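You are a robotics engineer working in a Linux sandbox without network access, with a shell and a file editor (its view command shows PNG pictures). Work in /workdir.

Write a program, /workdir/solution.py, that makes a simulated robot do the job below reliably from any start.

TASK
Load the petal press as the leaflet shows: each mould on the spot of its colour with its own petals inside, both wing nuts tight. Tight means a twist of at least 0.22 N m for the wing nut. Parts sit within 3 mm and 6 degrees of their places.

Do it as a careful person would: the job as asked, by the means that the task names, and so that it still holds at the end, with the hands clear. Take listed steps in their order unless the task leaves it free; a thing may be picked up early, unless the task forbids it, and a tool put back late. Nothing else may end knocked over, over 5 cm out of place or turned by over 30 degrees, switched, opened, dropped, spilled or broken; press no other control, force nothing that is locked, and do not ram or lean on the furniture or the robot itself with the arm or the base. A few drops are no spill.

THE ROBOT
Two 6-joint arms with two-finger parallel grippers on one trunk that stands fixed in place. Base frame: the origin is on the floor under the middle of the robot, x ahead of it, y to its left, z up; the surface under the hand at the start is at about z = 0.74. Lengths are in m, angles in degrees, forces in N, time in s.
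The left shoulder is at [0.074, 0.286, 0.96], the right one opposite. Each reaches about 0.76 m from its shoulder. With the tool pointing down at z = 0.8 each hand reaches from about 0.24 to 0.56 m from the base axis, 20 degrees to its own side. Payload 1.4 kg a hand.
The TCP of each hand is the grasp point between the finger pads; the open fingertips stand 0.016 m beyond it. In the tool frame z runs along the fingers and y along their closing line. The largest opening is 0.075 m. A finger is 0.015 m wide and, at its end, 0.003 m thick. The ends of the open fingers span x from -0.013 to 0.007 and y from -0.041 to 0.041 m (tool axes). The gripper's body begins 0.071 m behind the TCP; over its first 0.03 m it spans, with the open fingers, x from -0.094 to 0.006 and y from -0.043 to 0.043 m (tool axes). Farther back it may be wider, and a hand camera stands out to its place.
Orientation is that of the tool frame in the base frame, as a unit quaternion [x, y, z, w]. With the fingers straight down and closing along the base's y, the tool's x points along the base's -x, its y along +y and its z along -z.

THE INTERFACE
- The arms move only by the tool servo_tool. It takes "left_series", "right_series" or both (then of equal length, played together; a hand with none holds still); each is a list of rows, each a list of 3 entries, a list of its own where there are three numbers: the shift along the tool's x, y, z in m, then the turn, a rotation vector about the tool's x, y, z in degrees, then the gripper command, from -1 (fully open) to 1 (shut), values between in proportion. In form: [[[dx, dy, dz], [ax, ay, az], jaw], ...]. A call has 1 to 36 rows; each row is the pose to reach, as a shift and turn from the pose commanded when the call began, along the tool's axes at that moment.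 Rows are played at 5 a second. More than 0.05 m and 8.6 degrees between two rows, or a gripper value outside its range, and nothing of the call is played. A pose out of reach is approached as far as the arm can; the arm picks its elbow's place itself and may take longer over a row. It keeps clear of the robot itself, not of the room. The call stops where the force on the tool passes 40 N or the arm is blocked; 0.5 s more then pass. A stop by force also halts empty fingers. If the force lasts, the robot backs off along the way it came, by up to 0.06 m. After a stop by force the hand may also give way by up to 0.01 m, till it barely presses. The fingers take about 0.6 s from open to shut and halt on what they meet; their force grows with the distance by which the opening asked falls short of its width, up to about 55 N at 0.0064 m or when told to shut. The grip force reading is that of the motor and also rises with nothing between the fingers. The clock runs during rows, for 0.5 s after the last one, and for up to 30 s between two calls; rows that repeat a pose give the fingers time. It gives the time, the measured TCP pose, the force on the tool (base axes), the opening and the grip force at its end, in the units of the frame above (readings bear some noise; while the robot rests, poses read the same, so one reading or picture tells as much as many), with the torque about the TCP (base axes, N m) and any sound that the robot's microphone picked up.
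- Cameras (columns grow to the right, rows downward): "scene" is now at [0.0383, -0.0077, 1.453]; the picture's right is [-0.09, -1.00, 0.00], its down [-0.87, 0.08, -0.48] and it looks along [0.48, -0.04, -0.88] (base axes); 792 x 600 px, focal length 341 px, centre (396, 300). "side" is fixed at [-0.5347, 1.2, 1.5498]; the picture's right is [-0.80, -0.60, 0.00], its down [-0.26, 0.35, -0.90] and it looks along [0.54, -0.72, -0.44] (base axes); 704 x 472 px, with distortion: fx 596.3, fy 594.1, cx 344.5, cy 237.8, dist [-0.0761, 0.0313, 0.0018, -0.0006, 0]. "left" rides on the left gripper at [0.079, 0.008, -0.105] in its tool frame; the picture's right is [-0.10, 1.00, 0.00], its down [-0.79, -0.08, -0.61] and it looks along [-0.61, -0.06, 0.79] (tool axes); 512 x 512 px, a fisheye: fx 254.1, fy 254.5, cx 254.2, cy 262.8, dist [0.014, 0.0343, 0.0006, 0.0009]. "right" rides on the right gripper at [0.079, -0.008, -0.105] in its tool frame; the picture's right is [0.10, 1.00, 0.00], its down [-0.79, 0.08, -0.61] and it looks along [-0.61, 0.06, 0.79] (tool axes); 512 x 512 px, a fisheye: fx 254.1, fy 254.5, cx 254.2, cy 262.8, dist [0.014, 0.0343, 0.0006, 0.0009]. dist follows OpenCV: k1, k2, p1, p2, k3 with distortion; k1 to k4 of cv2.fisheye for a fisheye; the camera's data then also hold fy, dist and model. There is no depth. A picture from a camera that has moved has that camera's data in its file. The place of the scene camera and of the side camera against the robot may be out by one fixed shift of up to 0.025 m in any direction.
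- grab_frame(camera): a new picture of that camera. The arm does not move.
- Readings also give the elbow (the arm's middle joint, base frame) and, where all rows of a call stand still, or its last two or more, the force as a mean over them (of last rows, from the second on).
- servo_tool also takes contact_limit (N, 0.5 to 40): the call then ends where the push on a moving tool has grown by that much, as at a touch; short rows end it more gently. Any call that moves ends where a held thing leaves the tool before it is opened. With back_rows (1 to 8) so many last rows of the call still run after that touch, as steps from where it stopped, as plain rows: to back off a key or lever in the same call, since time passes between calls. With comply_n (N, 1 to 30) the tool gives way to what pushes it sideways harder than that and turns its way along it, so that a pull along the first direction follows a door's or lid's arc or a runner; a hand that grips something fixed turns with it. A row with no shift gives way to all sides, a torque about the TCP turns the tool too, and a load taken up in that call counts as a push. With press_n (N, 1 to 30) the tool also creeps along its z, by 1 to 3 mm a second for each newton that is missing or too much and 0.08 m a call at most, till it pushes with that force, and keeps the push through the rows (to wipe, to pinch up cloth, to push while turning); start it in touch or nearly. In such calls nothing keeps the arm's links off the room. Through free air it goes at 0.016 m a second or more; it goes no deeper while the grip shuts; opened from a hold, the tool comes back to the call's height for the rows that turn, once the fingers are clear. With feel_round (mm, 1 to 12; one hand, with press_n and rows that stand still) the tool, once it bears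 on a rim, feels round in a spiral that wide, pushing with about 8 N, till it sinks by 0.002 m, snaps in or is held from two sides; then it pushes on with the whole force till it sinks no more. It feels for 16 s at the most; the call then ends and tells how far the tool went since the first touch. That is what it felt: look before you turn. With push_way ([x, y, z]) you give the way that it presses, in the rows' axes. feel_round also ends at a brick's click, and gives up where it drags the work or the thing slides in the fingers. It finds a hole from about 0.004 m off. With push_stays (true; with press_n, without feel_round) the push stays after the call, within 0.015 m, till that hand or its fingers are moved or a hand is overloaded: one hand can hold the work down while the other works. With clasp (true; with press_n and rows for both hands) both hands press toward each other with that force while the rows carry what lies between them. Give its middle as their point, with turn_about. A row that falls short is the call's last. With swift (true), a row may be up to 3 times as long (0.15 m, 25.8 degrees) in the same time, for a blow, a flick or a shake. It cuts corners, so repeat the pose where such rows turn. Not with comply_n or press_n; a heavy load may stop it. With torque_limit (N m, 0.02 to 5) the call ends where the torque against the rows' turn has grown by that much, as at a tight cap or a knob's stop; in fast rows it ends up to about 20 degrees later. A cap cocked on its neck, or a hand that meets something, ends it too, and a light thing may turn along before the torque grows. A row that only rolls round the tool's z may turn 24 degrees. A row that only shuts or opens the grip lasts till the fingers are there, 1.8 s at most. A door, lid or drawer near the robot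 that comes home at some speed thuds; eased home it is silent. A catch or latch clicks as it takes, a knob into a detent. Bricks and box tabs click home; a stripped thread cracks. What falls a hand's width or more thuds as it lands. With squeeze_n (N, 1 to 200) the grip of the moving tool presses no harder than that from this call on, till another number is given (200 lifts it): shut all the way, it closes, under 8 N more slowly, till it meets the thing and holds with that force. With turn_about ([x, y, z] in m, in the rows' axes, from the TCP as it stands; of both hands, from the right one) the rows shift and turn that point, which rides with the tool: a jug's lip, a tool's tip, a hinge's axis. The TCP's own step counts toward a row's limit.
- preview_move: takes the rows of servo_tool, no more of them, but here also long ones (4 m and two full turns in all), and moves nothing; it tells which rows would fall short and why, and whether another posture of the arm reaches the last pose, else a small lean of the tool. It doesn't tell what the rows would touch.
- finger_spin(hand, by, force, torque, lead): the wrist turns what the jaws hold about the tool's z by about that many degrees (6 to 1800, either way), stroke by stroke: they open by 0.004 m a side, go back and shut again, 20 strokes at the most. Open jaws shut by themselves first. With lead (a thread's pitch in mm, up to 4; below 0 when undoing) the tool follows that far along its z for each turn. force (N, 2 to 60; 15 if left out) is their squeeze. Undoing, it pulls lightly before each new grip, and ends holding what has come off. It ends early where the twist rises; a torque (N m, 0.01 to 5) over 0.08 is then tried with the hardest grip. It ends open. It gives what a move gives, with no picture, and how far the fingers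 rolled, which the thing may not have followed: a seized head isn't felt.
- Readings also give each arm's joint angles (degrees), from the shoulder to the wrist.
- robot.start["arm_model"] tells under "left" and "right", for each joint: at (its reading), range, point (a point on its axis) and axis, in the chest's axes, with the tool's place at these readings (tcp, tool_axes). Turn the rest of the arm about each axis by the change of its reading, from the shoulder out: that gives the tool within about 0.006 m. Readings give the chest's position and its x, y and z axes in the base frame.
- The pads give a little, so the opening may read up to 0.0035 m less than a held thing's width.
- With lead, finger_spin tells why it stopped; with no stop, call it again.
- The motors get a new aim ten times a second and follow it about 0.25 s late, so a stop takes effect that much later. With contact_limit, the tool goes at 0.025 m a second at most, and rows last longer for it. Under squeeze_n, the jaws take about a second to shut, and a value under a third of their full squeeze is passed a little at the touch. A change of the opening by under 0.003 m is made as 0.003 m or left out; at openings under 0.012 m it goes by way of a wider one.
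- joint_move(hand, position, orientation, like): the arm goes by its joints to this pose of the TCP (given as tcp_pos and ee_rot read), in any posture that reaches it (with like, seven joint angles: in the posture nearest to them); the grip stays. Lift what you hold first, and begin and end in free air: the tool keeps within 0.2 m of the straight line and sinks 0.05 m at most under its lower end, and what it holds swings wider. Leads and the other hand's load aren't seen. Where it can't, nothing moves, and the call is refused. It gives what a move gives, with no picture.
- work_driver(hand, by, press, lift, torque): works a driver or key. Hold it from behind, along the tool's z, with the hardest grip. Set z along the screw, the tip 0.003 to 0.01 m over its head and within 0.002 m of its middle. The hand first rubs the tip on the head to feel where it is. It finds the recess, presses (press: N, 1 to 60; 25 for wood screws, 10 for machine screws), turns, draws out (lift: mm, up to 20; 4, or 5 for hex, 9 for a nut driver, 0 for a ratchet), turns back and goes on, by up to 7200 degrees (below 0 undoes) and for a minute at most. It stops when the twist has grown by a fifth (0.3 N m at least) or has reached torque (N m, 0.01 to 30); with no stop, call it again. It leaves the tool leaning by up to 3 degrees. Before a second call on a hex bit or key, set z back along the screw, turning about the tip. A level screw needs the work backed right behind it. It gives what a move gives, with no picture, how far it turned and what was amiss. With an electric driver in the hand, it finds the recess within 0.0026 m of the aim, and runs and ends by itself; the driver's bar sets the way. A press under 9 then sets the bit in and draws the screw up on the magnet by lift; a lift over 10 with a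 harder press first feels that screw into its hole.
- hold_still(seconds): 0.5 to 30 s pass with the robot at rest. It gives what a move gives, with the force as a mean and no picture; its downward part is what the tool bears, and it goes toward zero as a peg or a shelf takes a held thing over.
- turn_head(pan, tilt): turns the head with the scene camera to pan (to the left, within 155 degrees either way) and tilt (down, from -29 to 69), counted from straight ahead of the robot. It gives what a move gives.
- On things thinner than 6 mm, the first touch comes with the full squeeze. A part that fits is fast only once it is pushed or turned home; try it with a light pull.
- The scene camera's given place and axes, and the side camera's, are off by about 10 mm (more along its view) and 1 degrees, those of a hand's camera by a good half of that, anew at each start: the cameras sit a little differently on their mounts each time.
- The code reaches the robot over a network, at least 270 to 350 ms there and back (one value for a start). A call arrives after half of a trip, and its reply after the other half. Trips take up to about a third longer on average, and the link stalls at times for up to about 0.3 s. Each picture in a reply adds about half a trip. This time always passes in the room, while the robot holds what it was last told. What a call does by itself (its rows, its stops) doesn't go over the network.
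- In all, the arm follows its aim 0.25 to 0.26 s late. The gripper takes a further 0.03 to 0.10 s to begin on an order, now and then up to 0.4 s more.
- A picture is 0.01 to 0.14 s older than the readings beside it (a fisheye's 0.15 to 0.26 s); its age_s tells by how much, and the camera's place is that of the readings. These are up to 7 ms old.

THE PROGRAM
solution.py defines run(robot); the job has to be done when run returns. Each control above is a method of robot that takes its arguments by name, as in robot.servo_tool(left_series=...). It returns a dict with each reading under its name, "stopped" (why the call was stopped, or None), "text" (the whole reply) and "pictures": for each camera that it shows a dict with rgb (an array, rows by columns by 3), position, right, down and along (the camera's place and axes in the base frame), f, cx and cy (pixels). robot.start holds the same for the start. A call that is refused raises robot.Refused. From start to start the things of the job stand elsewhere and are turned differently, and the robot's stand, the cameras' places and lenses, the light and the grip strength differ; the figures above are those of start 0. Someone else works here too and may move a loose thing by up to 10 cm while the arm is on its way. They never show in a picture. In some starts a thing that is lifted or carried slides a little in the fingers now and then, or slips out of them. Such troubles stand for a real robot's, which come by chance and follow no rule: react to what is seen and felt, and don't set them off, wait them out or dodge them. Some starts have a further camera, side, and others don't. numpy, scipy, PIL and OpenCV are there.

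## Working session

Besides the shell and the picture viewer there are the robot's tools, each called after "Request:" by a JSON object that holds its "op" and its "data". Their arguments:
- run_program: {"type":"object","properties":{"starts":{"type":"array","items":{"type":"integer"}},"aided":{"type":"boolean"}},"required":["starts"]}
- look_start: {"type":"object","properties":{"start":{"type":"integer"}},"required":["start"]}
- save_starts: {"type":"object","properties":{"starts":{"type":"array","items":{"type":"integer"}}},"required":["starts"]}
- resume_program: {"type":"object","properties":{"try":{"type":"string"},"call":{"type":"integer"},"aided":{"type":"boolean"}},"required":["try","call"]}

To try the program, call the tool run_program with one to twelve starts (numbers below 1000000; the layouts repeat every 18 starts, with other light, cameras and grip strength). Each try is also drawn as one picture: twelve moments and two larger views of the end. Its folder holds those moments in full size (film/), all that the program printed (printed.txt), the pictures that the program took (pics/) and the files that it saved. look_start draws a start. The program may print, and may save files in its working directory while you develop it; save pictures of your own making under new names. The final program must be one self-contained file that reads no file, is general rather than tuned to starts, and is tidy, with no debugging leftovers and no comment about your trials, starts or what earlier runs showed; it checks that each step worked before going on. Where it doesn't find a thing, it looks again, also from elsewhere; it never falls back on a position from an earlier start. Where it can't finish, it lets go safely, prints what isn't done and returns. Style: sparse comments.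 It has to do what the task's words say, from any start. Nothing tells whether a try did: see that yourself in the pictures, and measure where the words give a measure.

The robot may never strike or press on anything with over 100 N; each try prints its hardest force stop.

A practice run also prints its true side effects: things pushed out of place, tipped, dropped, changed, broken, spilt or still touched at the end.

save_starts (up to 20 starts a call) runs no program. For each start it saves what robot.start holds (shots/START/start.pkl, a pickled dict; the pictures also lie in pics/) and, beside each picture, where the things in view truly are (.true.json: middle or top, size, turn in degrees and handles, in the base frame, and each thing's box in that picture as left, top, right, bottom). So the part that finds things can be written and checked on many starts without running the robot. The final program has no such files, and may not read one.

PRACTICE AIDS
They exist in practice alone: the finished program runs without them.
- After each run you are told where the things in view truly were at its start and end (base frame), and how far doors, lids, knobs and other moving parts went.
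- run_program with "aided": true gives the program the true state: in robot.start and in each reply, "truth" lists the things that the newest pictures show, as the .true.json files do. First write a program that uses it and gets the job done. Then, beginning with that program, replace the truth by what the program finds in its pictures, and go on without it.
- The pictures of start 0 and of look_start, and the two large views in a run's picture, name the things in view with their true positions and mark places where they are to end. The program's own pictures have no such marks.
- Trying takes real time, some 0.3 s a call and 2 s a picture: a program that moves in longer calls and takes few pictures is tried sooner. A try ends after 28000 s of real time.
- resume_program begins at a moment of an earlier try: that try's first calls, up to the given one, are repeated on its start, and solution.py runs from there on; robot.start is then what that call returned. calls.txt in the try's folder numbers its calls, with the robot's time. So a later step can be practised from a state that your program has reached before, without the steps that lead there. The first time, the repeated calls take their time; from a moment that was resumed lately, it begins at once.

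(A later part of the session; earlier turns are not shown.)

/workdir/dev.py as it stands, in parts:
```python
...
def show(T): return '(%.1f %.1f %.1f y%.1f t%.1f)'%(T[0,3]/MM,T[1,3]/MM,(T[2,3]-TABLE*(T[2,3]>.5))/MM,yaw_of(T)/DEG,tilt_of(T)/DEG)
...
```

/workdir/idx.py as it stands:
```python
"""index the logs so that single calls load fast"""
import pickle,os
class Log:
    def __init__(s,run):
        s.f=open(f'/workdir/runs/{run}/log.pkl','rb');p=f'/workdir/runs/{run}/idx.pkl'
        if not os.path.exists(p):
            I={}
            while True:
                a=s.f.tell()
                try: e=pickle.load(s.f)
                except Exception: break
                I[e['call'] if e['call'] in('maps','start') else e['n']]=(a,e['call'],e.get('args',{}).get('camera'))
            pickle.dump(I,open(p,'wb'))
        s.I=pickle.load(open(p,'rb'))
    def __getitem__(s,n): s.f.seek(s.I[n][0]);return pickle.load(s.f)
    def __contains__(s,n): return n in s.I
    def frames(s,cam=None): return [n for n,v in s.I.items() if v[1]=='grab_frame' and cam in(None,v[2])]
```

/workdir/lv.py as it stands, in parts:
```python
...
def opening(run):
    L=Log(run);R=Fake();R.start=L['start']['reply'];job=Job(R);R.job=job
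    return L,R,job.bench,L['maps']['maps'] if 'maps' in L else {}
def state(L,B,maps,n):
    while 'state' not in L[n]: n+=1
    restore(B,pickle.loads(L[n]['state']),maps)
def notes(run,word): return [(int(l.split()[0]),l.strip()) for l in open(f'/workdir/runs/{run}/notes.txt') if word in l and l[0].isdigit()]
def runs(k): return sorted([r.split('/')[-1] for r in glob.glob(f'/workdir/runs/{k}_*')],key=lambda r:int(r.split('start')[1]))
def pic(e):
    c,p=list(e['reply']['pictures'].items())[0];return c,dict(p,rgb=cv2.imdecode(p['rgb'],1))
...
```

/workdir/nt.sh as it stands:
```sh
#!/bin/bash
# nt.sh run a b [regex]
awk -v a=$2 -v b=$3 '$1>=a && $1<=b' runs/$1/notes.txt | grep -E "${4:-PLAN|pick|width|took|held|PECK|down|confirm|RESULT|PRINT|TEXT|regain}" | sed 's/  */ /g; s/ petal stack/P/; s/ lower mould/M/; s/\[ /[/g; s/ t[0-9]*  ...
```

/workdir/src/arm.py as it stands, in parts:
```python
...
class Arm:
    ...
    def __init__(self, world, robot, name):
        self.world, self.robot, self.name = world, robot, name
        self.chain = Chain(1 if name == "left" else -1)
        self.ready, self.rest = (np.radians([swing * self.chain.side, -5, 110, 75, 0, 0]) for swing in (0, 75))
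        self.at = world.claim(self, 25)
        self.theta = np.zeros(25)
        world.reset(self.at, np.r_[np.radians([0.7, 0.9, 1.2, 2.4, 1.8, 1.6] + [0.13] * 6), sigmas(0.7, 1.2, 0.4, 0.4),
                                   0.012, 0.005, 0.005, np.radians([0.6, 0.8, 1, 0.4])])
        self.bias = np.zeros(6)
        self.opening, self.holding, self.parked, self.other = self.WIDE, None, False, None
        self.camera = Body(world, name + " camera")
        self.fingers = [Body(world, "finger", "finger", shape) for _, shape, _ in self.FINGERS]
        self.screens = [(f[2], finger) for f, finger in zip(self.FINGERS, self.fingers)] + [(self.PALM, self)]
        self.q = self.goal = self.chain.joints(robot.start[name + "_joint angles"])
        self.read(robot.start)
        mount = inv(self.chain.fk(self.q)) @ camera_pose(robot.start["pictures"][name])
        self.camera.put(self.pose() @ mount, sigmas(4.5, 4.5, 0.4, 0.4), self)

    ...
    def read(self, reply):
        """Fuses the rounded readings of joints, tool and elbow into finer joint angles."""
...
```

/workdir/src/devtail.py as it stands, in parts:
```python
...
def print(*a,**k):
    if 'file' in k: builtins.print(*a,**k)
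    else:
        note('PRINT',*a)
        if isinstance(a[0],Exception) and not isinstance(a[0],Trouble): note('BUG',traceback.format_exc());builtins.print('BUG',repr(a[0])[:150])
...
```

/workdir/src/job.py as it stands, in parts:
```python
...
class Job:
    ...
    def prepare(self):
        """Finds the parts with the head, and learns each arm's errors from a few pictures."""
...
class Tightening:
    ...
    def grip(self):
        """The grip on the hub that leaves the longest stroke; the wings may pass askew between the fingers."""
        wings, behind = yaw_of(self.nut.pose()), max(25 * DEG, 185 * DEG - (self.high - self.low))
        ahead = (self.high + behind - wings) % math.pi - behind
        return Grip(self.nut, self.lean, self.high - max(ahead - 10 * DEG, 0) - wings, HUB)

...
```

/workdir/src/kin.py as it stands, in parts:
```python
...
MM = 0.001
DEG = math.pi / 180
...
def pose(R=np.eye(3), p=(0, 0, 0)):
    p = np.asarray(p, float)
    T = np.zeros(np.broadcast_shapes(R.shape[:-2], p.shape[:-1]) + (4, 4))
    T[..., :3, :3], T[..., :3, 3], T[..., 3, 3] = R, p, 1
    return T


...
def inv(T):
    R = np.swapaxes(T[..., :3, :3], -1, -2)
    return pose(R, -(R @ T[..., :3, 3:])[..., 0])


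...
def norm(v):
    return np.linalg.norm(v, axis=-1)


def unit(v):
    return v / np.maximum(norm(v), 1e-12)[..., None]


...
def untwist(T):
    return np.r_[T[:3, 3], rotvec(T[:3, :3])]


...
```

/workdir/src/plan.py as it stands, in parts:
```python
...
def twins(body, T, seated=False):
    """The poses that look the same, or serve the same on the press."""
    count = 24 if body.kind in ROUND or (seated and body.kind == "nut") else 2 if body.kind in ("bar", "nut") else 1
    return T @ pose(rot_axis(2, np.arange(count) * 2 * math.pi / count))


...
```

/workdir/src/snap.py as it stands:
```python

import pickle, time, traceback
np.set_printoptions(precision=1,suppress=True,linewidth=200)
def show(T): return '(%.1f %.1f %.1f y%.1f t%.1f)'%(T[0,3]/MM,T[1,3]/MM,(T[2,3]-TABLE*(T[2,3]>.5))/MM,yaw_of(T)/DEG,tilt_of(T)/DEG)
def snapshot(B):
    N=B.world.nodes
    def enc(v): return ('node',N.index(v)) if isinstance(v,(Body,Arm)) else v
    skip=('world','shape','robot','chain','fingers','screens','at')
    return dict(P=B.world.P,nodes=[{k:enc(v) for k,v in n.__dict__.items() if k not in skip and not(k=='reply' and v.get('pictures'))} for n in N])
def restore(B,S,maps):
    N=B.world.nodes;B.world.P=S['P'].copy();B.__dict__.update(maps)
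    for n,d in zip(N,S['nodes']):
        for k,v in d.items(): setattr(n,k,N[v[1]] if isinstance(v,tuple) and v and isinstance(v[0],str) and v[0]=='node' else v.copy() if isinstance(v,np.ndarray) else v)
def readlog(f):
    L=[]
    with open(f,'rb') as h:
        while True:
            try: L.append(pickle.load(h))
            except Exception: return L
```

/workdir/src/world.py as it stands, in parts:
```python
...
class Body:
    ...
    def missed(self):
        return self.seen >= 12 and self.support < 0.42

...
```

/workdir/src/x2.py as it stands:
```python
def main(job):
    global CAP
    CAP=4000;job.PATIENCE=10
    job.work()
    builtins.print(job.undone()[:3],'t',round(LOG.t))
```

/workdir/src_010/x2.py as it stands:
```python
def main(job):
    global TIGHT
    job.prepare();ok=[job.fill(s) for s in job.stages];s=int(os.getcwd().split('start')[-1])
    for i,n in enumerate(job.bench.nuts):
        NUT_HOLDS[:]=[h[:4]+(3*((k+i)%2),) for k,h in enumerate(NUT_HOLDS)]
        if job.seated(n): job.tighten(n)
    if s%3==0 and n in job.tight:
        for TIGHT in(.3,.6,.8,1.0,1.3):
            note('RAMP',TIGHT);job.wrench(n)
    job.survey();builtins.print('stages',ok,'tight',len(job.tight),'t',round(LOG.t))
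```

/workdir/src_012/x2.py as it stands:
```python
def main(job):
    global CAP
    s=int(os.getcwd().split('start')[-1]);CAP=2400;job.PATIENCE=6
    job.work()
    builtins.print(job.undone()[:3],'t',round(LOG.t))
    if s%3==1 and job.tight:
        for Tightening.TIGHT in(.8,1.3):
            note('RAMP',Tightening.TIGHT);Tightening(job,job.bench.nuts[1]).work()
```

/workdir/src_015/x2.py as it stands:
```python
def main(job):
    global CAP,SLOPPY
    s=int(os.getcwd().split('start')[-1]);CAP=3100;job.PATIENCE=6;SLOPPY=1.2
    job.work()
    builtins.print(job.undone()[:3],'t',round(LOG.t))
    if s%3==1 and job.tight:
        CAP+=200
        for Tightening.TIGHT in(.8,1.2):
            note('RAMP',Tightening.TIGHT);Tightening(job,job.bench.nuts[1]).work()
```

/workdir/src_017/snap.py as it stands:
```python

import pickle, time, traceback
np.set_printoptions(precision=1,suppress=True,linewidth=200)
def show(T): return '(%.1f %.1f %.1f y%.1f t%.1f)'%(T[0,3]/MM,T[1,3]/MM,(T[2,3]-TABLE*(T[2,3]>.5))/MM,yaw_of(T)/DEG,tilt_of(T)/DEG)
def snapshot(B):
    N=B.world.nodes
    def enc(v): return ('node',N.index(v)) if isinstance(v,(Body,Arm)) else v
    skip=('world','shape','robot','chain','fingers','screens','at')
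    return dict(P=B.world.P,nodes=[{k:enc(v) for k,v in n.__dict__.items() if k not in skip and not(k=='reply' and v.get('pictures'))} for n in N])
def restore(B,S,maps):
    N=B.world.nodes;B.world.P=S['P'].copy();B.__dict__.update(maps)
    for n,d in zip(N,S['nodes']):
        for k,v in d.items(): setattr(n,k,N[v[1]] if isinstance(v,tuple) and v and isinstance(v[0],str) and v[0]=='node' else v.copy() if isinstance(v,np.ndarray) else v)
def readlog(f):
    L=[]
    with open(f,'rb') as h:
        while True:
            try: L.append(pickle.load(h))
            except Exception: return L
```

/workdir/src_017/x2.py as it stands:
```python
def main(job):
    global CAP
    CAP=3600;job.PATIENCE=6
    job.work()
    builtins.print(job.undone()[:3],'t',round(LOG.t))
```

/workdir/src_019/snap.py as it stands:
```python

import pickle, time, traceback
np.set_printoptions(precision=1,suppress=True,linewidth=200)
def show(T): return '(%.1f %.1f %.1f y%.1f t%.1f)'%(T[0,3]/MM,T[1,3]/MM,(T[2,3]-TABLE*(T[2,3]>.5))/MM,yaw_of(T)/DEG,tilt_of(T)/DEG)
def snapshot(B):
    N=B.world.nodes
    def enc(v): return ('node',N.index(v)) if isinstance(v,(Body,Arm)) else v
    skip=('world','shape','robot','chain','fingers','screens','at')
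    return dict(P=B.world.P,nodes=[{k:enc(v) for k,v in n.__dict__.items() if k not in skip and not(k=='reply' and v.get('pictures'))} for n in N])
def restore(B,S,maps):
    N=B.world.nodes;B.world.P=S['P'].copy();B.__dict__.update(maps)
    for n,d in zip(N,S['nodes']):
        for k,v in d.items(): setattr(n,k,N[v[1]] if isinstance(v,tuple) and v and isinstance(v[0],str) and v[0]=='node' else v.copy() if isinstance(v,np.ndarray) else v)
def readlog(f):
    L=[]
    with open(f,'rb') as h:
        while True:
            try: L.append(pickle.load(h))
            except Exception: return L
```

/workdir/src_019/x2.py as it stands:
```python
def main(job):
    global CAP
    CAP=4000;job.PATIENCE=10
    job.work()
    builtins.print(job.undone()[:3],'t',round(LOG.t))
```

```bash
cd /workdir && grep -H " pick " runs/01[79]*/notes.txt | awk '$NF<0.56' | grep -v petal | sed 's/runs.//; s/.notes.txt//' | cut -c1-120; grep -H -B4 "is not as it was" runs/01[79]*/notes.txt | grep "missed: \[(" | sed 's/runs.//; s/.notes.txt//' | cut -c1-140
```

```text
017_start36:697 t1919 pick nut 1 off [ 0.4  0.4 -0.5] [-0.2  0.1 -0.2] support 0.5
017_start36:711 t1970 pick nut 1 off [-1.   0.2 -0.2] [-0.3 -0.1 -0.5] support 0.53
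017_start36:739 t2070 pick nut 1 off [-1.5  0.9 -0.4] [-0.3 -0.2 -0.5] support 0.53
017_start38:953 t2483 pick nut 2 off [-1.6 -2.1 -2.9] [ 0.7 -0.3  0.1] support 0.51
017_start38:956 t2489 pick nut 2 off [0.8 2.2 1.1] [-0.4  0.   0.2] support 0.55
017_start41:830 t2308 pick nut 1 off [-3.8 -1.5 -5.1] [ 0.9 -0.3  0.2] support 0.54
017_start43:93 t277 pick white lower mould off [2.4 0.1 1.1] [-0.1  0.2  0.2] support 0.5
017_start43:96 t282 pick white lower mould off [-1.7 -0.   0.6] [-0.1 -0.3 -0. ] support 0.51
017_start43:136 t390 pick yellow lower mould off [-0.5 -1.4  1.3] [ 0.1 -0.3 -0.1] support 0.44
017_start43:873 t2286 pick nut 2 off [-0.2 -0.2  1.6] [ 0.2 -0.   0.2] support 0.46
017_start49:783 t2288 pick nut 1 off [-0.2 -0.5  0.3] [-0.1 -0.  -0.7] support 0.54
017_start49:790 t2315 pick nut 1 off [1.1 0.2 2.3] [-0.2 -0.   0.3] support 0.55
017_start49:793 t2321 pick nut 1 off [0.1 0.4 2.1] [ 0.   0.1 -0. ] support 0.51
017_start49:796 t2327 pick nut 1 off [-0.4  0.3 -2.1] [-0.   0.3 -0.1] support 0.52
019_start76:596 t1698 pick washer 1 off [ 0.5 -0.7  0.7] [ 0.   0.1 -0.1] support 0.47
019_start76:802 t2340 pick nut 1 off [-0.2  0.1  0.7] [-0.1 -0.2 -0.2] support 0.54
019_start78:912 t2471 pick nut 1 off [0.1 0.6 1.1] [-0.2 -0.1 -0.2] support 0.46
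019_start88:452 t1282 pick white lid off [2.  0.5 1.5] [-0.   0.3 -0.2] support 0.53
019_start88:455 t1287 pick white lid off [ 1.6 -0.3  0.6] [-0.1  0.   0.1] support 0.49
017_start39-65 t210 track right camera 0.89 missed: [('yellow lower mould', 109, 0.36)]
017_start39-195 t594 track right camera 0.88 missed: [('yellow lower mould', 99, 0.37)]
017_start39-207 t639 track right camera 0.89 missed: [('yellow lower mould', 119, 0.16)]
017_start39-216 t676 track right camera 0.85 missed: [('yellow lower mould', 107, 0.34)]
017_start39-225 t712 track right camera 0.89 missed: [('yellow lower mould', 99, 0.39)]
017_start39-237 t756 track right camera 0.88 missed: [('yellow lower mould', 123, 0.12)]
017_start48-302 t837 track left camera 0.95 missed: [('blue lid', 123, 0.0)]
019_start60-54 t182 track left camera 0.93 missed: [('teal lower mould', 100, 0.02)]
019_start65-22 t77 track left camera 0.9 missed: [('teal lower mould', 104, 0.0)]
019_start70-409 t1202 track left camera 0.92 missed: [('blue lid', 115, 0.0)]
019_start71-44 t144 track right camera 0.92 missed: [('yellow lower mould', 111, 0.0)]
019_start76-393 t1112 track right camera 0.91 missed: [('teal lid', 124, 0.0)]
019_start78-80 t237 track left camera 0.98 missed: [('white lower mould', 106, 0.0)]
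019_start83-468 t1353 track right camera 0.76 missed: [('yellow lower mould', 14, 0.0), ('clamp bar', 19, 0.0)]
019_start86-169 t577 track right camera 0.8 missed: [('yellow lower mould', 105, 0.0)]
019_start88-84 t246 track right camera 0.89 missed: [('yellow lower mould', 114, 0.31)]
```

```bash
cd /workdir && ./nt.sh 019_start88 60 135 'PLAN|pick|took|RESULT|PRINT|seek|TEXT|width' 170; python lv.py 019_start88 73 76 79 84 452 o k=3 s=2 f=b.png;  python lv.py 017_start43 93 136 873 o k=3 s=2; python - <<'E'
import cv2,numpy as np
cv2.imwrite('/workdir/a.png',np.vstack([cv2.imread('/workdir/b.png'),cv2.imread('/workdir/a.png')]))
E
```

```text
60 took yellowM [-0.4 -0. 23.8] 0.93
68 PLAN yellowM right 15 54.0 2.9 True (420.4 100.1 0.0 y-119.6 t0.0) (458.7 -159.2 16.1 y-98.9 t0.1)
77 pick yellowM off [0.2 -1.4 0.9] [-0.1 -0. 0.1] support 0.93
78 width 0.0 54.0 0.0
78 PRINT the grip on yellowM failed
81 PLAN yellowM right 15 54.0 5.0 True (420.4 100.2 0.0 y-119.5 t0.0) (458.6 -159.2 16.2 y-98.9 t0.2)
84 seek yellowM 0.83 (406.9 109.7 0.0 y-122.8 t0.0)
84 seek fallen yellowM 0.93 (406.5 109.1 0.7 y-123.0 t0.8)
84 PRINT yellowM is not as it was
86 PLAN yellowM right 22 54.0 6.8 True (406.7 109.8 0.0 y-123.4 t0.0) (458.8 -159.2 16.2 y-98.9 t0.2)
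92 pick yellowM off [1.7 0.6 3.4] [0.1 0.1 -0.1] support 0.9
95 pick yellowM off [1.3 0.8 1.1] [-0.4 0.3 -0.1] support 0.89
96 width 53.3 54.0 34.2
97 took yellowM [7.9 0.4 24.4] 0.86
107 RESULT yellowM True True [0.6 0.5 0.6] [0.4 -0. -0.2] support 0.97 0.97
107 PLAN tealM left 0 54.0 7.3 False (505.0 270.1 -0.0 y152.3 t0.0) (420.0 100.0 0.0 y-120.0 t0.0)
116 pick tealM off [1. 1.3 0.8] [0.1 0.2 0. ] support 0.93
117 width 53.3 54.0 34.7
118 took tealM [0.9 0.2 23.9] 0.91
126 PLAN tealM right 15 54.0 3.1 True (421.4 100.3 -0.0 y-120.1 t0.0) (467.2 -110.1 16.1 y-98.6 t0.2)
135 pick tealM off [-0.9 -1.8 -1.9] [0.2 -0.4 -0.1] support 0.91
```

View /workdir/a.png

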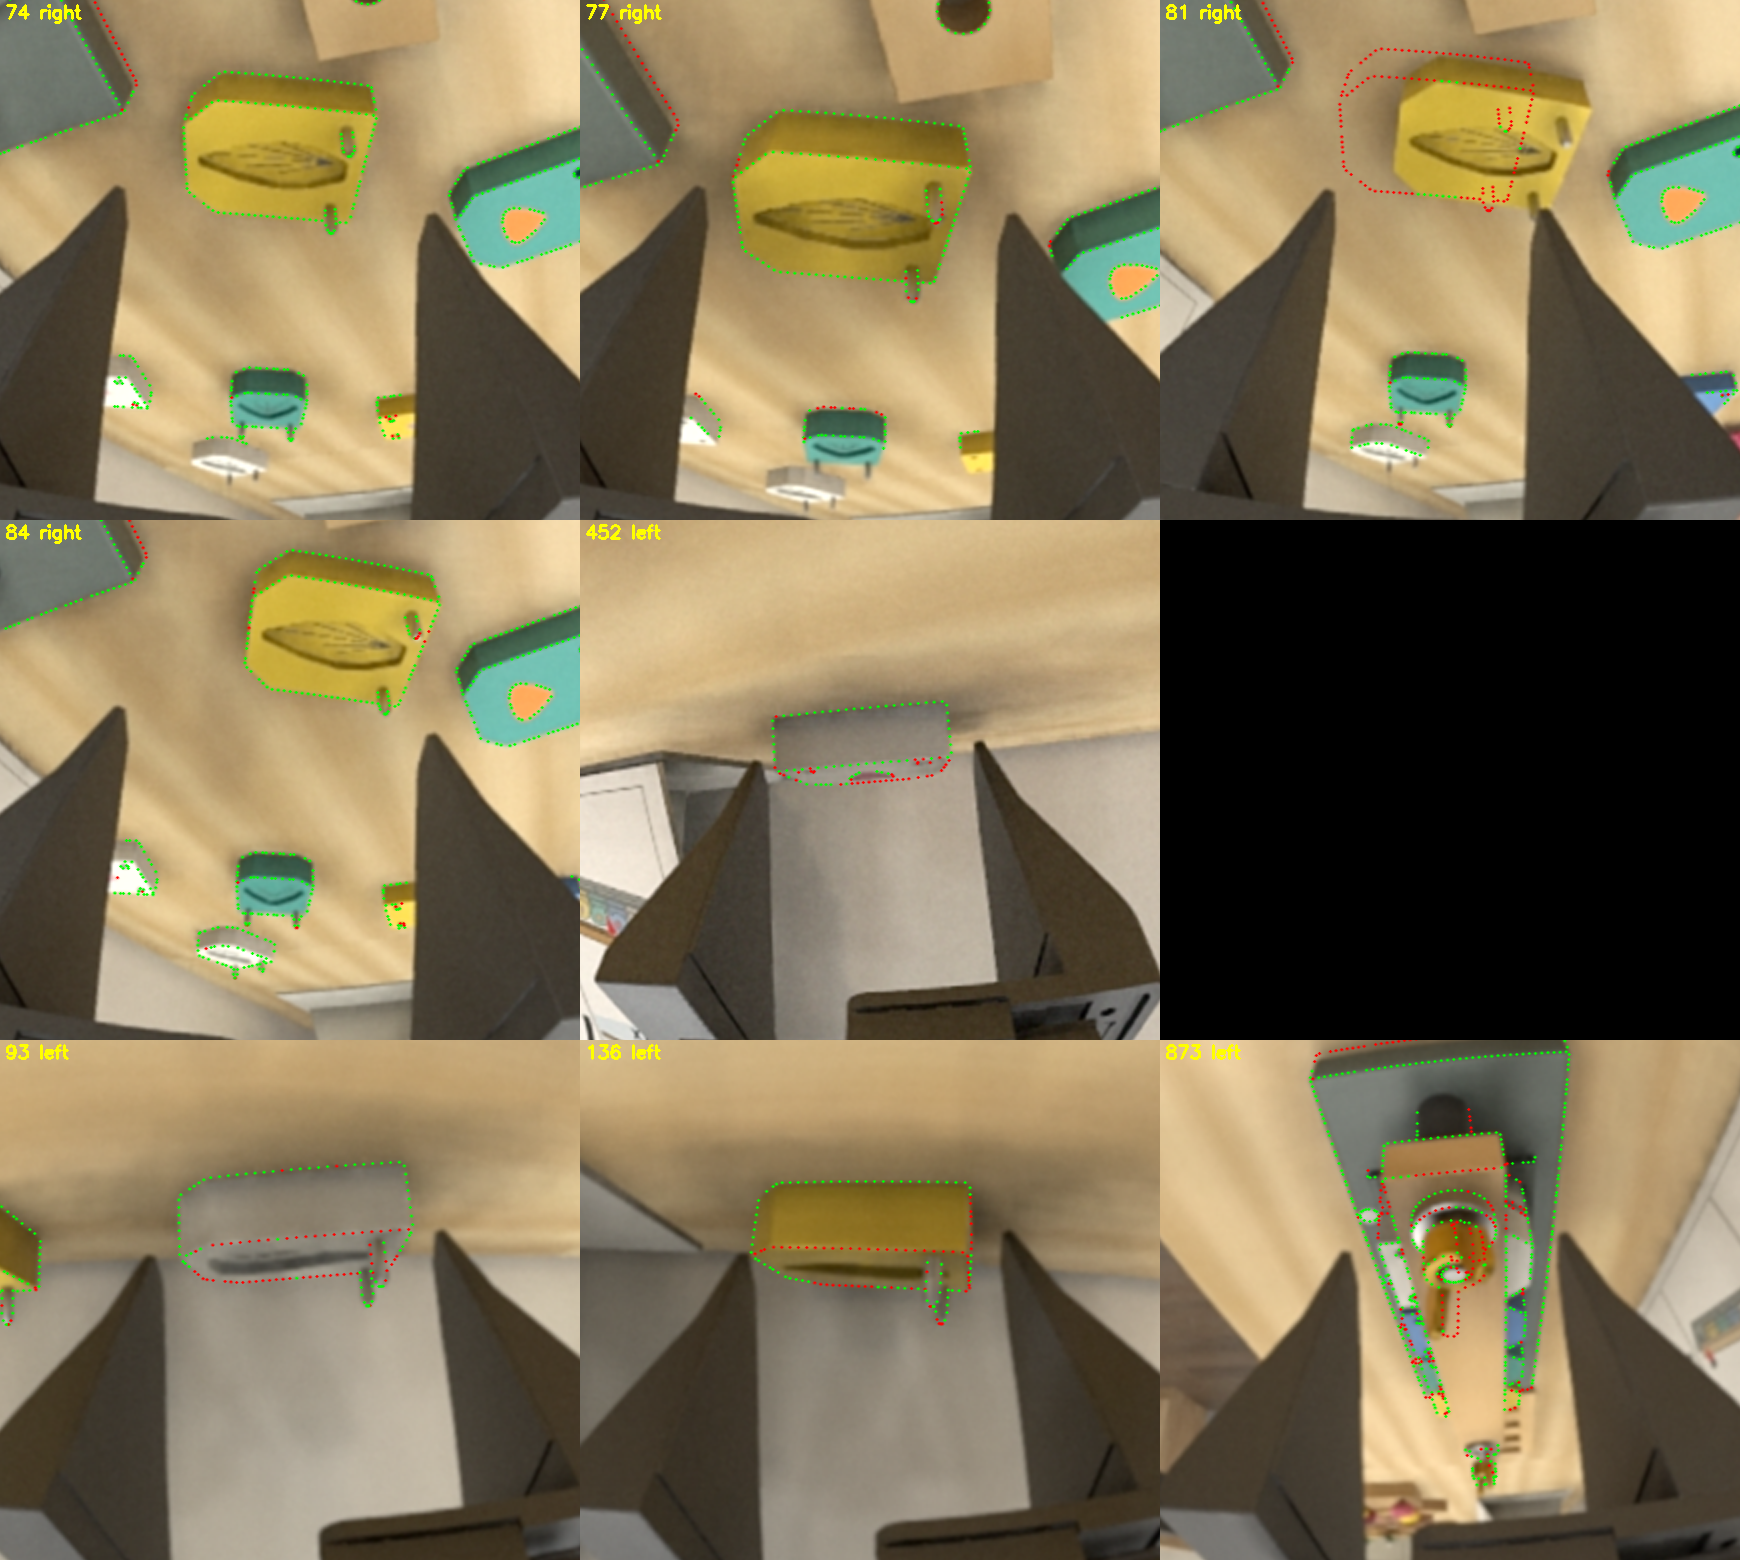

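```bash
cd /workdir && cat > t5.py <<'E'
from lv import *
L,R,B,maps=opening('019_start88')
for n in list(range(74,82))+[93,94,95,96,97]:
    e=L[n];r=e['reply']
    t=[x for x in (r.get('truth') or []) if 'yellow lower' in str(x)]
    print(n,e['call'],{k:v for k,v in e['args'].items() if 'series' not in k},r.get('t'),r.get('right_tcp_pos'),r.get('right_width'),r.get('right_grip_force'),r.get('right_wrist_force'),str(t)[:140])
print(L[78]['reply']['text'][:900])
E
python t5.py; python lv.py 019_start88 77 95 97 o k=3 s=2
```

```text
74 grab_frame {'camera': 'right'} None None None None None [{'name': 'yellow lower mould', 'centre': [0.435, 0.109, 0.753], 'size': [0.044, 0.054, 0.027], 'yaw': -118.0, 'tilt': 0, 'foot_top_z': [0.7
75 servo_tool {} 224.7 [0.4252, 0.1201, 0.8042] 0.0751 0.0 [1.4, 0.8, -1.3] [{'name': 'yellow lower mould', 'centre': [0.435, 0.109, 0.753], 'size': [0.044, 0.054, 0.027], 'yaw': -118.0, 'tilt': 0, 'foot_top_z': [0.7
76 servo_tool {} 228.6 [0.4256, 0.1214, 0.7821] 0.0751 0.1 [-7.4, -7.9, -1.8] [{'name': 'yellow lower mould', 'centre': [0.435, 0.109, 0.753], 'size': [0.044, 0.054, 0.027], 'yaw': -118.0, 'tilt': 0, 'foot_top_z': [0.7
77 grab_frame {'camera': 'right'} None None None None None [{'name': 'yellow lower mould', 'centre': [0.435, 0.109, 0.753], 'size': [0.044, 0.054, 0.027], 'yaw': -118.0, 'tilt': 0, 'foot_top_z': [0.7
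78 servo_tool {'squeeze_n': 40} 233.4 [0.4261, 0.1221, 0.7858] 0.0 0.0 [1.0, 0.9, 0.7] [{'name': 'yellow lower mould', 'centre': [0.421, 0.118, 0.753], 'size': [0.044, 0.054, 0.027], 'yaw': -122.0, 'tilt': 0, 'foot_top_z': [0.7
79 servo_tool {} 235.9 [0.4256, 0.1213, 0.8188] 0.0 0.1 [-3.3, -4.0, -1.6] [{'name': 'yellow lower mould', 'centre': [0.421, 0.118, 0.753], 'size': [0.044, 0.054, 0.027], 'yaw': -122.0, 'tilt': 0, 'foot_top_z': [0.7
80 servo_tool {} 238.1 [0.4258, 0.1209, 0.8181] 0.05 0.1 [3.4, 3.4, 0.0] [{'name': 'yellow lower mould', 'centre': [0.421, 0.118, 0.753], 'size': [0.044, 0.054, 0.027], 'yaw': -122.0, 'tilt': 0, 'foot_top_z': [0.7
81 grab_frame {'camera': 'right'} None None None None None [{'name': 'yellow lower mould', 'centre': [0.421, 0.118, 0.753], 'size': [0.044, 0.054, 0.027], 'yaw': -122.0, 'tilt': 0, 'foot_top_z': [0.7
93 servo_tool {} 272.4 [0.4114, 0.1289, 0.7863] 0.0747 0.0 [-1.8, -1.0, -1.7] [{'name': 'yellow lower mould', 'centre': [0.421, 0.118, 0.753], 'size': [0.044, 0.054, 0.027], 'yaw': -122.0, 'tilt': 0, 'foot_top_z': [0.7
94 servo_tool {} 275.5 [0.4119, 0.132, 0.7805] 0.0747 0.1 [-4.2, -5.9, 1.9] [{'name': 'yellow lower mould', 'centre': [0.421, 0.118, 0.753], 'size': [0.044, 0.054, 0.027], 'yaw': -122.0, 'tilt': 0, 'foot_top_z': [0.7
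95 grab_frame {'camera': 'right'} None None None None None [{'name': 'yellow lower mould', 'centre': [0.421, 0.118, 0.753], 'size': [0.044, 0.054, 0.027], 'yaw': -122.0, 'tilt': 0, 'foot_top_z': [0.7
96 servo_tool {'squeeze_n': 40} 279.3 [0.4117, 0.1312, 0.7812] 0.0533 34.2 [-3.4, -4.4, 0.1] [{'name': 'yellow lower mould', 'centre': [0.421, 0.117, 0.754], 'size': [0.044, 0.054, 0.027], 'yaw': -122.0, 'tilt': 0, 'foot_top_z': [0.7
97 grab_frame {'camera': 'right'} None None None None None [{'name': 'yellow lower mould', 'centre': [0.421, 0.117, 0.754], 'size': [0.044, 0.054, 0.027], 'yaw': -122.0, 'tilt': 0, 'foot_top_z': [0.7
t: 233.4
left_tcp_pos: [0.1111, 0.4989, 0.9782]
left_ee_rot: [-0.608, 0.794, 0.006, 0.0]
left_wrist_force: [0.0, -1.2, -1.0]
left_mean force: [-0.04, -1.51, -0.89]
left_moment: [0.1, 0.06, 0.04]
left_width: 0.0651
left_grip_force: 0.0
left_joint angles: [-75.1, -5.3, 0.0, 110.0, 74.9, 90.5, -0.3]
left_elbow: [0.059, 0.296, 1.2228]
right_tcp_pos: [0.4261, 0.1221, 0.7858]
right_ee_rot: [-0.491, 0.852, 0.11, 0.143]
right_wrist_force: [1.0, 0.9, 0.7]
right_mean force: [1.59, 1.64, -0.18]
right_moment: [-0.02, 0.03, -0.06]
right_width: 0.0
right_grip_force: 0.0
right_joint angles: [47.9, 69.7, 0.0, 39.8, 50.9, 83.2, -10.9]
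right_elbow: [0.2391, -0.1019, 1.052]
right joints allow a turn about the tool's z of: [130.0, -110.0]
chest position: [-0.0, -0.0001, 0.96]
chest axes: [[1.0, 0.0, 0.0], [0.0, 1.0, 0.0], [0.0, 0.0, 1.0]]
head pan, tilt: [-0.1, 58.1]
```

View /workdir/a.png

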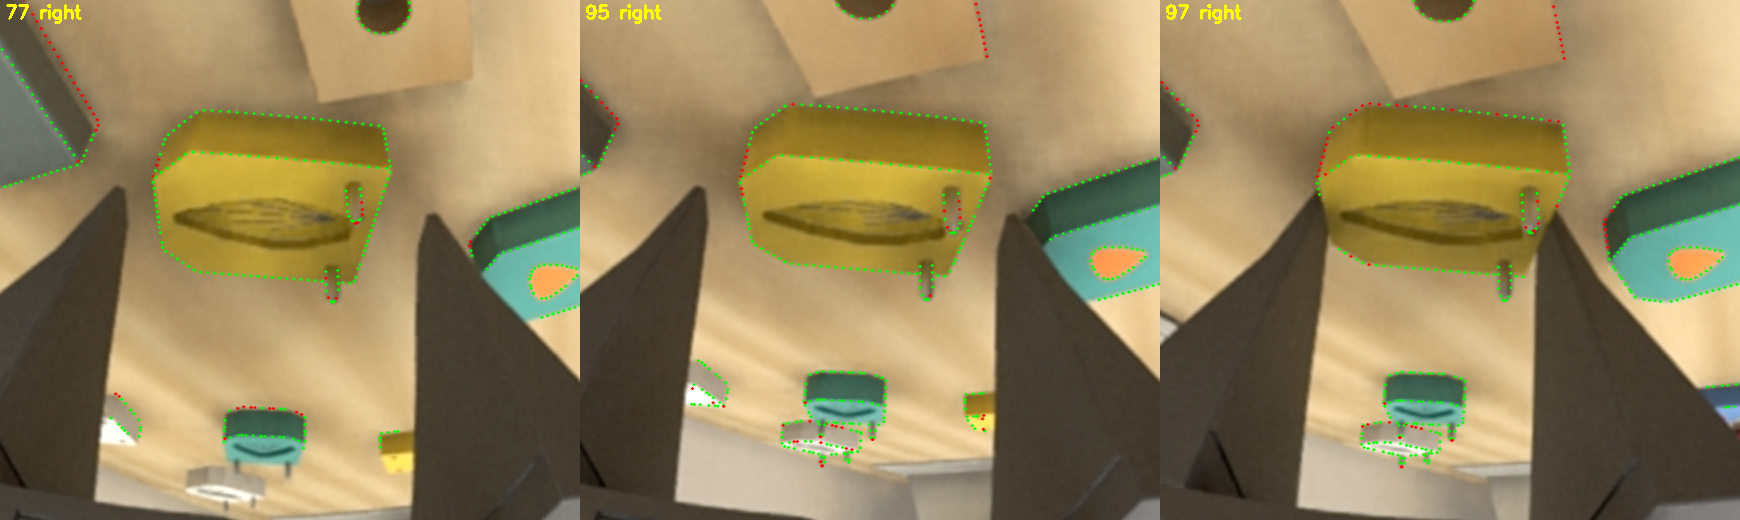

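```bash
cd /workdir && cat > an73.py <<'E'
from lv import *
for run in runs('017')+runs('019'):
    L,R,B,maps=opening(run);n0=notes(run,'PLAN')[0][0];last=notes(run,'PLAN')[-1][0]
    state(L,B,maps,last);E=[a.camera.local.copy() for a in B.arms]
    state(L,B,maps,n0+1);S=[a.camera.local.copy() for a in B.arms]
    state(L,B,maps,1);Z=[a.camera.local.copy() for a in B.arms]
    print(run,*[np.round((s-e)[:3,3]/MM,1) for s,e in zip(S,E)],'   prior',*[np.round((s-e)[:3,3]/MM,1) for s,e in zip(Z,E)])
E
python an73.py; sed -n 1,60p runs/019_start88/notes.txt | grep track
```

```text
017_start36 [-0.4  0.5  0. ] [ 0.9 -0.9  0.3]    prior [-5.3 -3.8 -5.3] [-2.7  2.6  4.5]
017_start37 [-0.2  0.2  0.7] [ 0.3  0.1 -0.2]    prior [-5.3  4.5  2.7] [10.2  1.5 -1.4]
017_start38 [0.1 0.3 0.4] [ 0.6 -0.2  0.3]    prior [-3.  -0.2 -8.7] [-4.  -5.9  7.9]
017_start39 [0.1 0.2 0.1] [ 0.3 -0.2  0.5]    prior [ 5.9  0.3 -6.1] [ 4.8  2.5 -8.5]
017_start41 [-0.   0.1  0.6] [0.1 0.2 0.2]    prior [-0.8  5.   0.6] [ 4.9 -1.9  0.8]
017_start43 [0.1 0.5 0.2] [ 0.5 -0.5  0.1]    prior [ 7.   2.8 -4.4] [3.5 1.9 0. ]
017_start44 [-0.1  0.8  0.4] [ 0.9 -0.3 -0. ]    prior [11.4 -6.1  3.8] [ 0.4  2.1 -5.8]
017_start45 [-0.3 -0.5  0.4] [ 0.6 -0.6 -0.5]    prior [-1.8  4.6  5.2] [-1.7  0.5 -4. ]
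017_start46 [0.1 0.3 0.6] [ 0.1 -0.1 -0. ]    prior [-5.7  1.6 13.9] [ 2.6  1.4 -0.9]
017_start48 [0.3 0.4 0.4] [ 0.2 -0.4 -0.1]    prior [-5.  -3.7  8.6] [  2.4  -1.5 -10. ]
017_start49 [-0.2  0.3  0.5] [ 0.6 -0.7 -0.1]    prior [-4.8  1.9  7.7] [-4.6 -4.1  5.3]
017_start51 [0.3 0.1 0.5] [0.6 0.1 0.3]    prior [-0.3 -2.9  7.4] [ 7.3 -3.3 -3.5]
019_start57 [-0.   0.3  0.4] [ 0.4 -0.1  0.8]    prior [ 1.8  3.3 -6.2] [-3.2 -2.9  5.6]
019_start58 [-0.2  0.2  0.2] [ 0.2 -0.3 -0.1]    prior [-3.7  3.9  2.3] [ 0.5 -1.1 -0.1]
019_start60 [-0.1  0.2  0.2] [ 0.1 -0.7  0.4]    prior [ 2.4 -7.1 -4.2] [1.2 1.2 4.6]
019_start65 [-0.2  0.2 -0. ] [ 0.  -0.  -0.5]    prior [-3.9 -2.2 -0. ] [ 1.1 -2.7 -0.5]
019_start68 [0.  0.5 0.4] [ 0.1  0.2 -0.3]    prior [-0.4  1.8  8.5] [-3.7 -0.3  0.6]
019_start70 [0.3 0.  0.5] [ 0.1 -0.5 -0. ]    prior [-5.9 -2.2  6.1] [-1.9  0.8  3.6]
019_start71 [-0.4  0.1  0.2] [ 0.1 -0.2 -0.2]    prior [  4.8   9.5 -16.8] [ 6.  -2.  -7.2]
019_start76 [ 0.  -0.   0.3] [-0.1 -0.2 -0.3]    prior [-1.5  4.3  1.4] [-4.5  0.3 -5.4]
019_start78 [-0.1 -0.4  0.3] [ 0.4 -0.2  0.3]    prior [-2.   2.6 -3.3] [ 0.8 -2.3  0.1]
019_start83 [0.1 0.3 0.4] [-0.  -0.2 -0.4]    prior [ 0.2 -2.1  7.4] [ 1.8  1.1 -1.2]
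019_start86 [0.  0.2 0.1] [ 0.4 -0.4 -0.2]    prior [11.4 -3.1 -5.3] [-5.2  4.3 -0.7]
019_start88 [-0.  -0.2  0.4] [ 3.5 -0.3 -6.5]    prior [-9.7 -2.7  6.3] [ 12.9  -5.  -14.2]
4 t6 track head camera 0.95 missed: []
7 t18 track right camera 0.84 missed: []
9 t24 track right camera 0.8 missed: []
12 t35 track right camera 0.77 missed: []
16 t55 track left camera 0.96 missed: []
18 t60 track left camera 0.92 missed: []
21 t71 track left camera 0.93 missed: []
25 t85 track left camera 0.91 missed: []
28 t94 track left camera 0.92 missed: []
31 t99 track left camera 0.93 missed: []
33 t103 track left camera 0.92 missed: []
37 t116 track left camera 0.94 missed: []
39 t120 track left camera 0.96 missed: []
41 t123 track left camera 0.98 missed: []
45 t133 track left camera 0.99 missed: []
48 t138 track left camera 0.95 missed: []
```

```bash
cd /workdir && sed -i 's/self.pose() @ mount, sigmas(4.5, 4.5, 0.4, 0.4), self)/self.pose() @ mount, sigmas(6, 8, 0.4, 0.4), self)/' src/arm.py && cat > an74.py <<'E'
from lv import *
import io,contextlib
class Replay:
    class Refused(Exception): pass
    def __init__(s,L): s.L=L;s.n=0;s.start=L['start']['reply']
    def __getattr__(s,name):
        def call(**k):
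            if name=='grab_frame':
                s.n+=1
                while s.L[s.n]['call']!='grab_frame': s.n+=1
                c,p=pic(s.L[s.n]);return dict(pictures={c:p})
            while s.L[s.n+1]['call']!='grab_frame': s.n+=1
            return s.L[s.n]['reply']
        return call
for run in runs(sys.argv[1]):
    L,R,B,maps=opening(run);last=notes(run,'PLAN')[-1][0]
    state(L,B,maps,last);E=[a.camera.local.copy() for a in B.arms]
    job=Job(Replay(L));out=[]
    look=job.bench.look
    def spy(arm,wanted=None):
        v=look(arm,wanted);out.append('%.1f/%.2f'%(norm((arm.camera.local-E[arm.name=='right'])[:3,3])/MM,min(f.support for f in arm.fingers)));return v
    job.bench.look=spy
    with contextlib.redirect_stdout(io.StringIO()): job.prepare()
    print(run,*out,flush=True)
E
(timeout 500 python an74.py 017 > o1.txt 2>&1 & timeout 500 python an74.py 019 > o2.txt 2>&1; wait); cat o1.txt o2.txt
```

```text
017_start36 2.6/0.94 1.8/1.00 1.4/0.85 1.5/1.00 0.8/0.96 0.7/0.89
017_start37 0.7/1.00 0.5/0.95 0.3/0.94 0.7/0.99 0.4/0.76 0.7/0.92
017_start38 1.1/0.94 0.9/0.76 0.8/0.96 0.9/0.96 0.9/1.00 0.6/0.87
017_start39 0.8/0.96 0.9/1.00 0.7/0.91 0.4/0.96 0.4/0.81 0.2/0.84
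017_start41 0.6/0.92 0.4/0.85 0.4/1.00 0.5/1.00 0.6/0.79 0.6/0.88
017_start43 1.4/0.92 1.0/0.95 0.7/0.92 1.4/1.00 0.6/0.80 0.6/0.89
017_start44 2.0/0.94 1.5/0.96 1.0/0.87 1.3/0.92 1.1/1.00 0.9/0.84
017_start45 1.7/0.92 1.3/1.00 1.0/0.96 1.5/1.00 0.9/0.81 0.7/0.92
017_start46 0.6/0.98 0.4/0.86 0.1/0.89 0.6/1.00 0.6/0.82 0.5/0.86
017_start48 0.7/0.87 0.6/0.83 0.4/0.93 1.1/0.98 0.9/0.94 0.6/0.96
017_start49 1.5/0.96 1.2/0.83 1.0/0.88 0.5/0.98 0.5/0.82 0.5/0.92
017_start51 1.5/0.92 1.2/0.85 0.7/0.96 1.0/0.98 0.8/1.00 0.5/0.88
019_start57 1.1/0.98 1.1/0.82 0.8/0.94 0.8/0.96 0.6/0.82 0.5/0.91
019_start58 1.0/0.96 0.5/0.86 0.3/0.83 0.5/0.98 0.2/0.84 0.3/0.82
019_start60 1.1/0.94 0.9/1.00 0.7/0.89 0.7/0.98 0.6/1.00 0.4/0.81
019_start65 1.0/0.98 0.6/0.84 0.5/0.87 0.8/0.96 0.5/1.00 0.3/0.89
019_start68 1.0/1.00 0.5/0.82 0.4/0.92 0.9/1.00 0.6/0.90 0.6/0.87
019_start70 1.2/0.98 0.8/1.00 0.6/0.90 1.0/1.00 0.7/0.73 0.5/0.86
019_start71 0.5/0.98 0.3/0.77 0.2/0.95 0.4/0.97 0.3/0.81 0.5/0.93
019_start76 0.7/0.92 0.4/1.00 0.3/0.93 0.3/1.00 0.4/0.81 0.3/0.88
019_start78 1.0/0.98 1.0/0.92 0.6/0.92 1.3/0.98 0.8/0.80 0.5/0.87
019_start83 0.8/0.98 0.5/1.00 0.4/0.87 0.6/0.98 0.5/1.00 0.5/0.89
019_start86 1.4/0.92 1.0/1.00 0.7/0.90 0.5/1.00 0.4/1.00 0.3/0.91
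019_start88 0.9/0.97 0.7/0.76 0.4/0.98 0.7/0.98 0.5/0.58 0.3/0.90
```

```bash
cd /workdir && python - <<'E'
s=open('an74.py').read()
s=s.replace("    job=Job(Replay(L));out=[]\n","""    job=Job(Replay(L));out=[]
    rng=np.random.default_rng(int(run.split('start')[1])+int(sys.argv[2]))
    for a,e in zip(job.bench.arms,E):
        d=unit(rng.normal(size=3))*(5.5,3.5,6.5)*MM*4.2;a.camera.local[:3,3]=e[:3,3]+d;out.append(str(np.round(d/MM)))
""")
open('an75.py','w').write(s)
E
(timeout 500 python an75.py 017 0 > o1.txt 2>&1 & timeout 500 python an75.py 019 0 > o2.txt 2>&1; wait); cat o1.txt o2.txt
```

```text
017_start36 [-22.  -4.  -6.] [-5. 14.  3.] 2.4/0.92 1.8/1.00 1.2/0.85 1.7/1.00 1.0/0.96 0.8/0.87
017_start37 [ 13.  -4. -22.] [12. 11. 11.] 0.6/0.98 0.5/0.95 0.3/0.94 0.9/0.99 0.2/0.71 0.6/0.92
017_start38 [23.  1.  5.] [11.  4. 23.] 1.2/0.96 1.0/0.77 1.0/0.96 1.1/0.94 1.1/1.00 0.8/0.87
017_start39 [ 2. 12. 14.] [-13. -11.   6.] 0.9/0.96 0.9/1.00 0.9/0.89 0.7/0.96 0.6/0.84 0.5/0.84
017_start41 [-23.   3.  -0.] [  6. -11.  17.] 0.4/0.92 0.5/0.85 0.6/0.98 0.3/1.00 0.5/0.79 0.6/0.88
017_start43 [  6.  11. -17.] [ -9. -12.  11.] 1.5/0.90 1.2/0.95 1.1/0.92 1.6/1.00 0.7/0.80 0.7/0.89
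017_start44 [22.  1.  6.] [17.  8. 10.] 2.1/0.94 1.5/1.00 1.1/0.87 1.5/0.92 1.2/1.00 1.1/0.84
017_start45 [-13. -12.   5.] [22. -2.  8.] 1.7/0.92 1.4/1.00 1.2/0.96 1.9/1.00 1.2/0.71 1.2/0.92
017_start46 [-9. 13. -6.] [  8.  -9. -20.] 1.0/0.98 0.6/0.86 0.4/0.88 0.9/1.00 0.6/0.82 0.6/0.83
017_start48 [-5. 14.  4.] [ 19.   1. -16.] 0.7/0.87 0.7/0.83 0.5/0.89 1.4/0.98 1.0/0.94 0.8/0.96
017_start49 [ 9. 13.  4.] [-23.   1.   2.] 1.5/0.96 1.2/0.83 1.0/0.88 0.7/0.98 0.6/0.82 0.6/0.94
017_start51 [-16. -11.   3.] [ 17.  -3. -18.] 1.6/0.92 1.3/0.85 0.7/0.96 0.8/0.98 0.6/1.00 0.4/0.87
019_start57 [ 5.  4. 26.] [22.  2.  7.] 1.5/0.98 1.4/0.82 1.0/0.92 1.0/1.00 0.8/0.88 0.8/0.91
019_start58 [ -6.   1. -26.] [-20.  -7.  -4.] 1.2/0.94 0.6/0.86 0.5/0.81 1.0/0.98 0.3/0.81 0.5/0.82
019_start60 [-18.  -4.  16.] [-14.  -9.  14.] 1.4/0.94 1.2/1.00 1.0/0.87 0.8/0.98 0.8/1.00 0.7/0.81
019_start65 [-15.   2.  20.] [-20.  -5. -11.] 1.4/0.98 0.8/0.83 0.8/0.87 0.6/0.94 0.5/1.00 0.4/0.87
019_start68 [20.  6.  9.] [ 0. 13. 14.] 1.2/1.00 0.5/0.79 0.5/0.92 1.1/1.00 0.7/0.93 0.7/0.87
019_start70 [ -1. -11.  18.] [ -5.  10. -19.] 1.3/0.98 0.6/1.00 0.5/0.90 1.2/1.00 0.9/0.73 0.8/0.88
019_start71 [ 2. 14. -6.] [-3. 10. 19.] 0.3/0.96 0.2/0.78 0.4/0.93 0.3/0.97 0.3/0.81 0.5/0.93
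019_start76 [-6. 12. 13.] [  6.   8. -22.] 0.9/0.92 0.6/0.89 0.5/0.92 0.2/1.00 0.5/0.81 0.5/0.88
019_start78 [-18.   7. -12.] [-19.   8.  -7.] 0.9/0.96 0.8/0.87 0.4/0.92 1.2/0.98 0.7/0.80 0.5/0.89
019_start83 [-22.  -4.  -1.] [ 6. -9. 20.] 0.7/1.00 0.4/1.00 0.4/0.87 0.7/0.98 0.4/1.00 0.3/0.89
019_start86 [-21.  -2.  10.] [ 14. -10.  12.] 1.5/0.92 1.2/1.00 0.9/0.88 0.3/1.00 0.3/1.00 0.3/0.91
019_start88 [-12.  -6. -21.] [ 9. -5. 23.] 0.9/0.98 0.9/0.76 0.7/0.97 1.0/0.98 0.3/0.61 0.3/0.96
```

```bash
cd /workdir && python ed.py <<'E'
    def sight(self, arm, body):
        """Makes sure that a part still lies as planned."""
        planned = body.pose()
        self.bench.look(arm, body)
        change = min((untwist(inv(planned) @ T) for T in twins(body, body.pose())), key=lambda x: abs(x[5]))
        if not body.known or body.missed() or norm(change[:3]) > 8 * MM or norm(change[3:]) > 9 * DEG:
==>
    def sight(self, arm, body, edge_on=False):
        """Makes sure that a part still lies as planned; seen edge on, less of its outline has to show."""
        planned = body.pose()
        self.bench.look(arm, None if edge_on else body)
        change = min((untwist(inv(planned) @ T) for T in twins(body, body.pose())), key=lambda x: abs(x[5]))
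        lost = not body.known or (body.missed() and not edge_on)
        if lost or norm(change[:3]) > 8 * MM or norm(change[3:]) > 9 * DEG:
--
            self.sight(arm, body)
            off = untwist
==>
            self.sight(arm, body, grip.lean > 40 * DEG)
            off = untwist
E
./build.sh x2.py && cp -r src src_020
```

```text
(no output)
```

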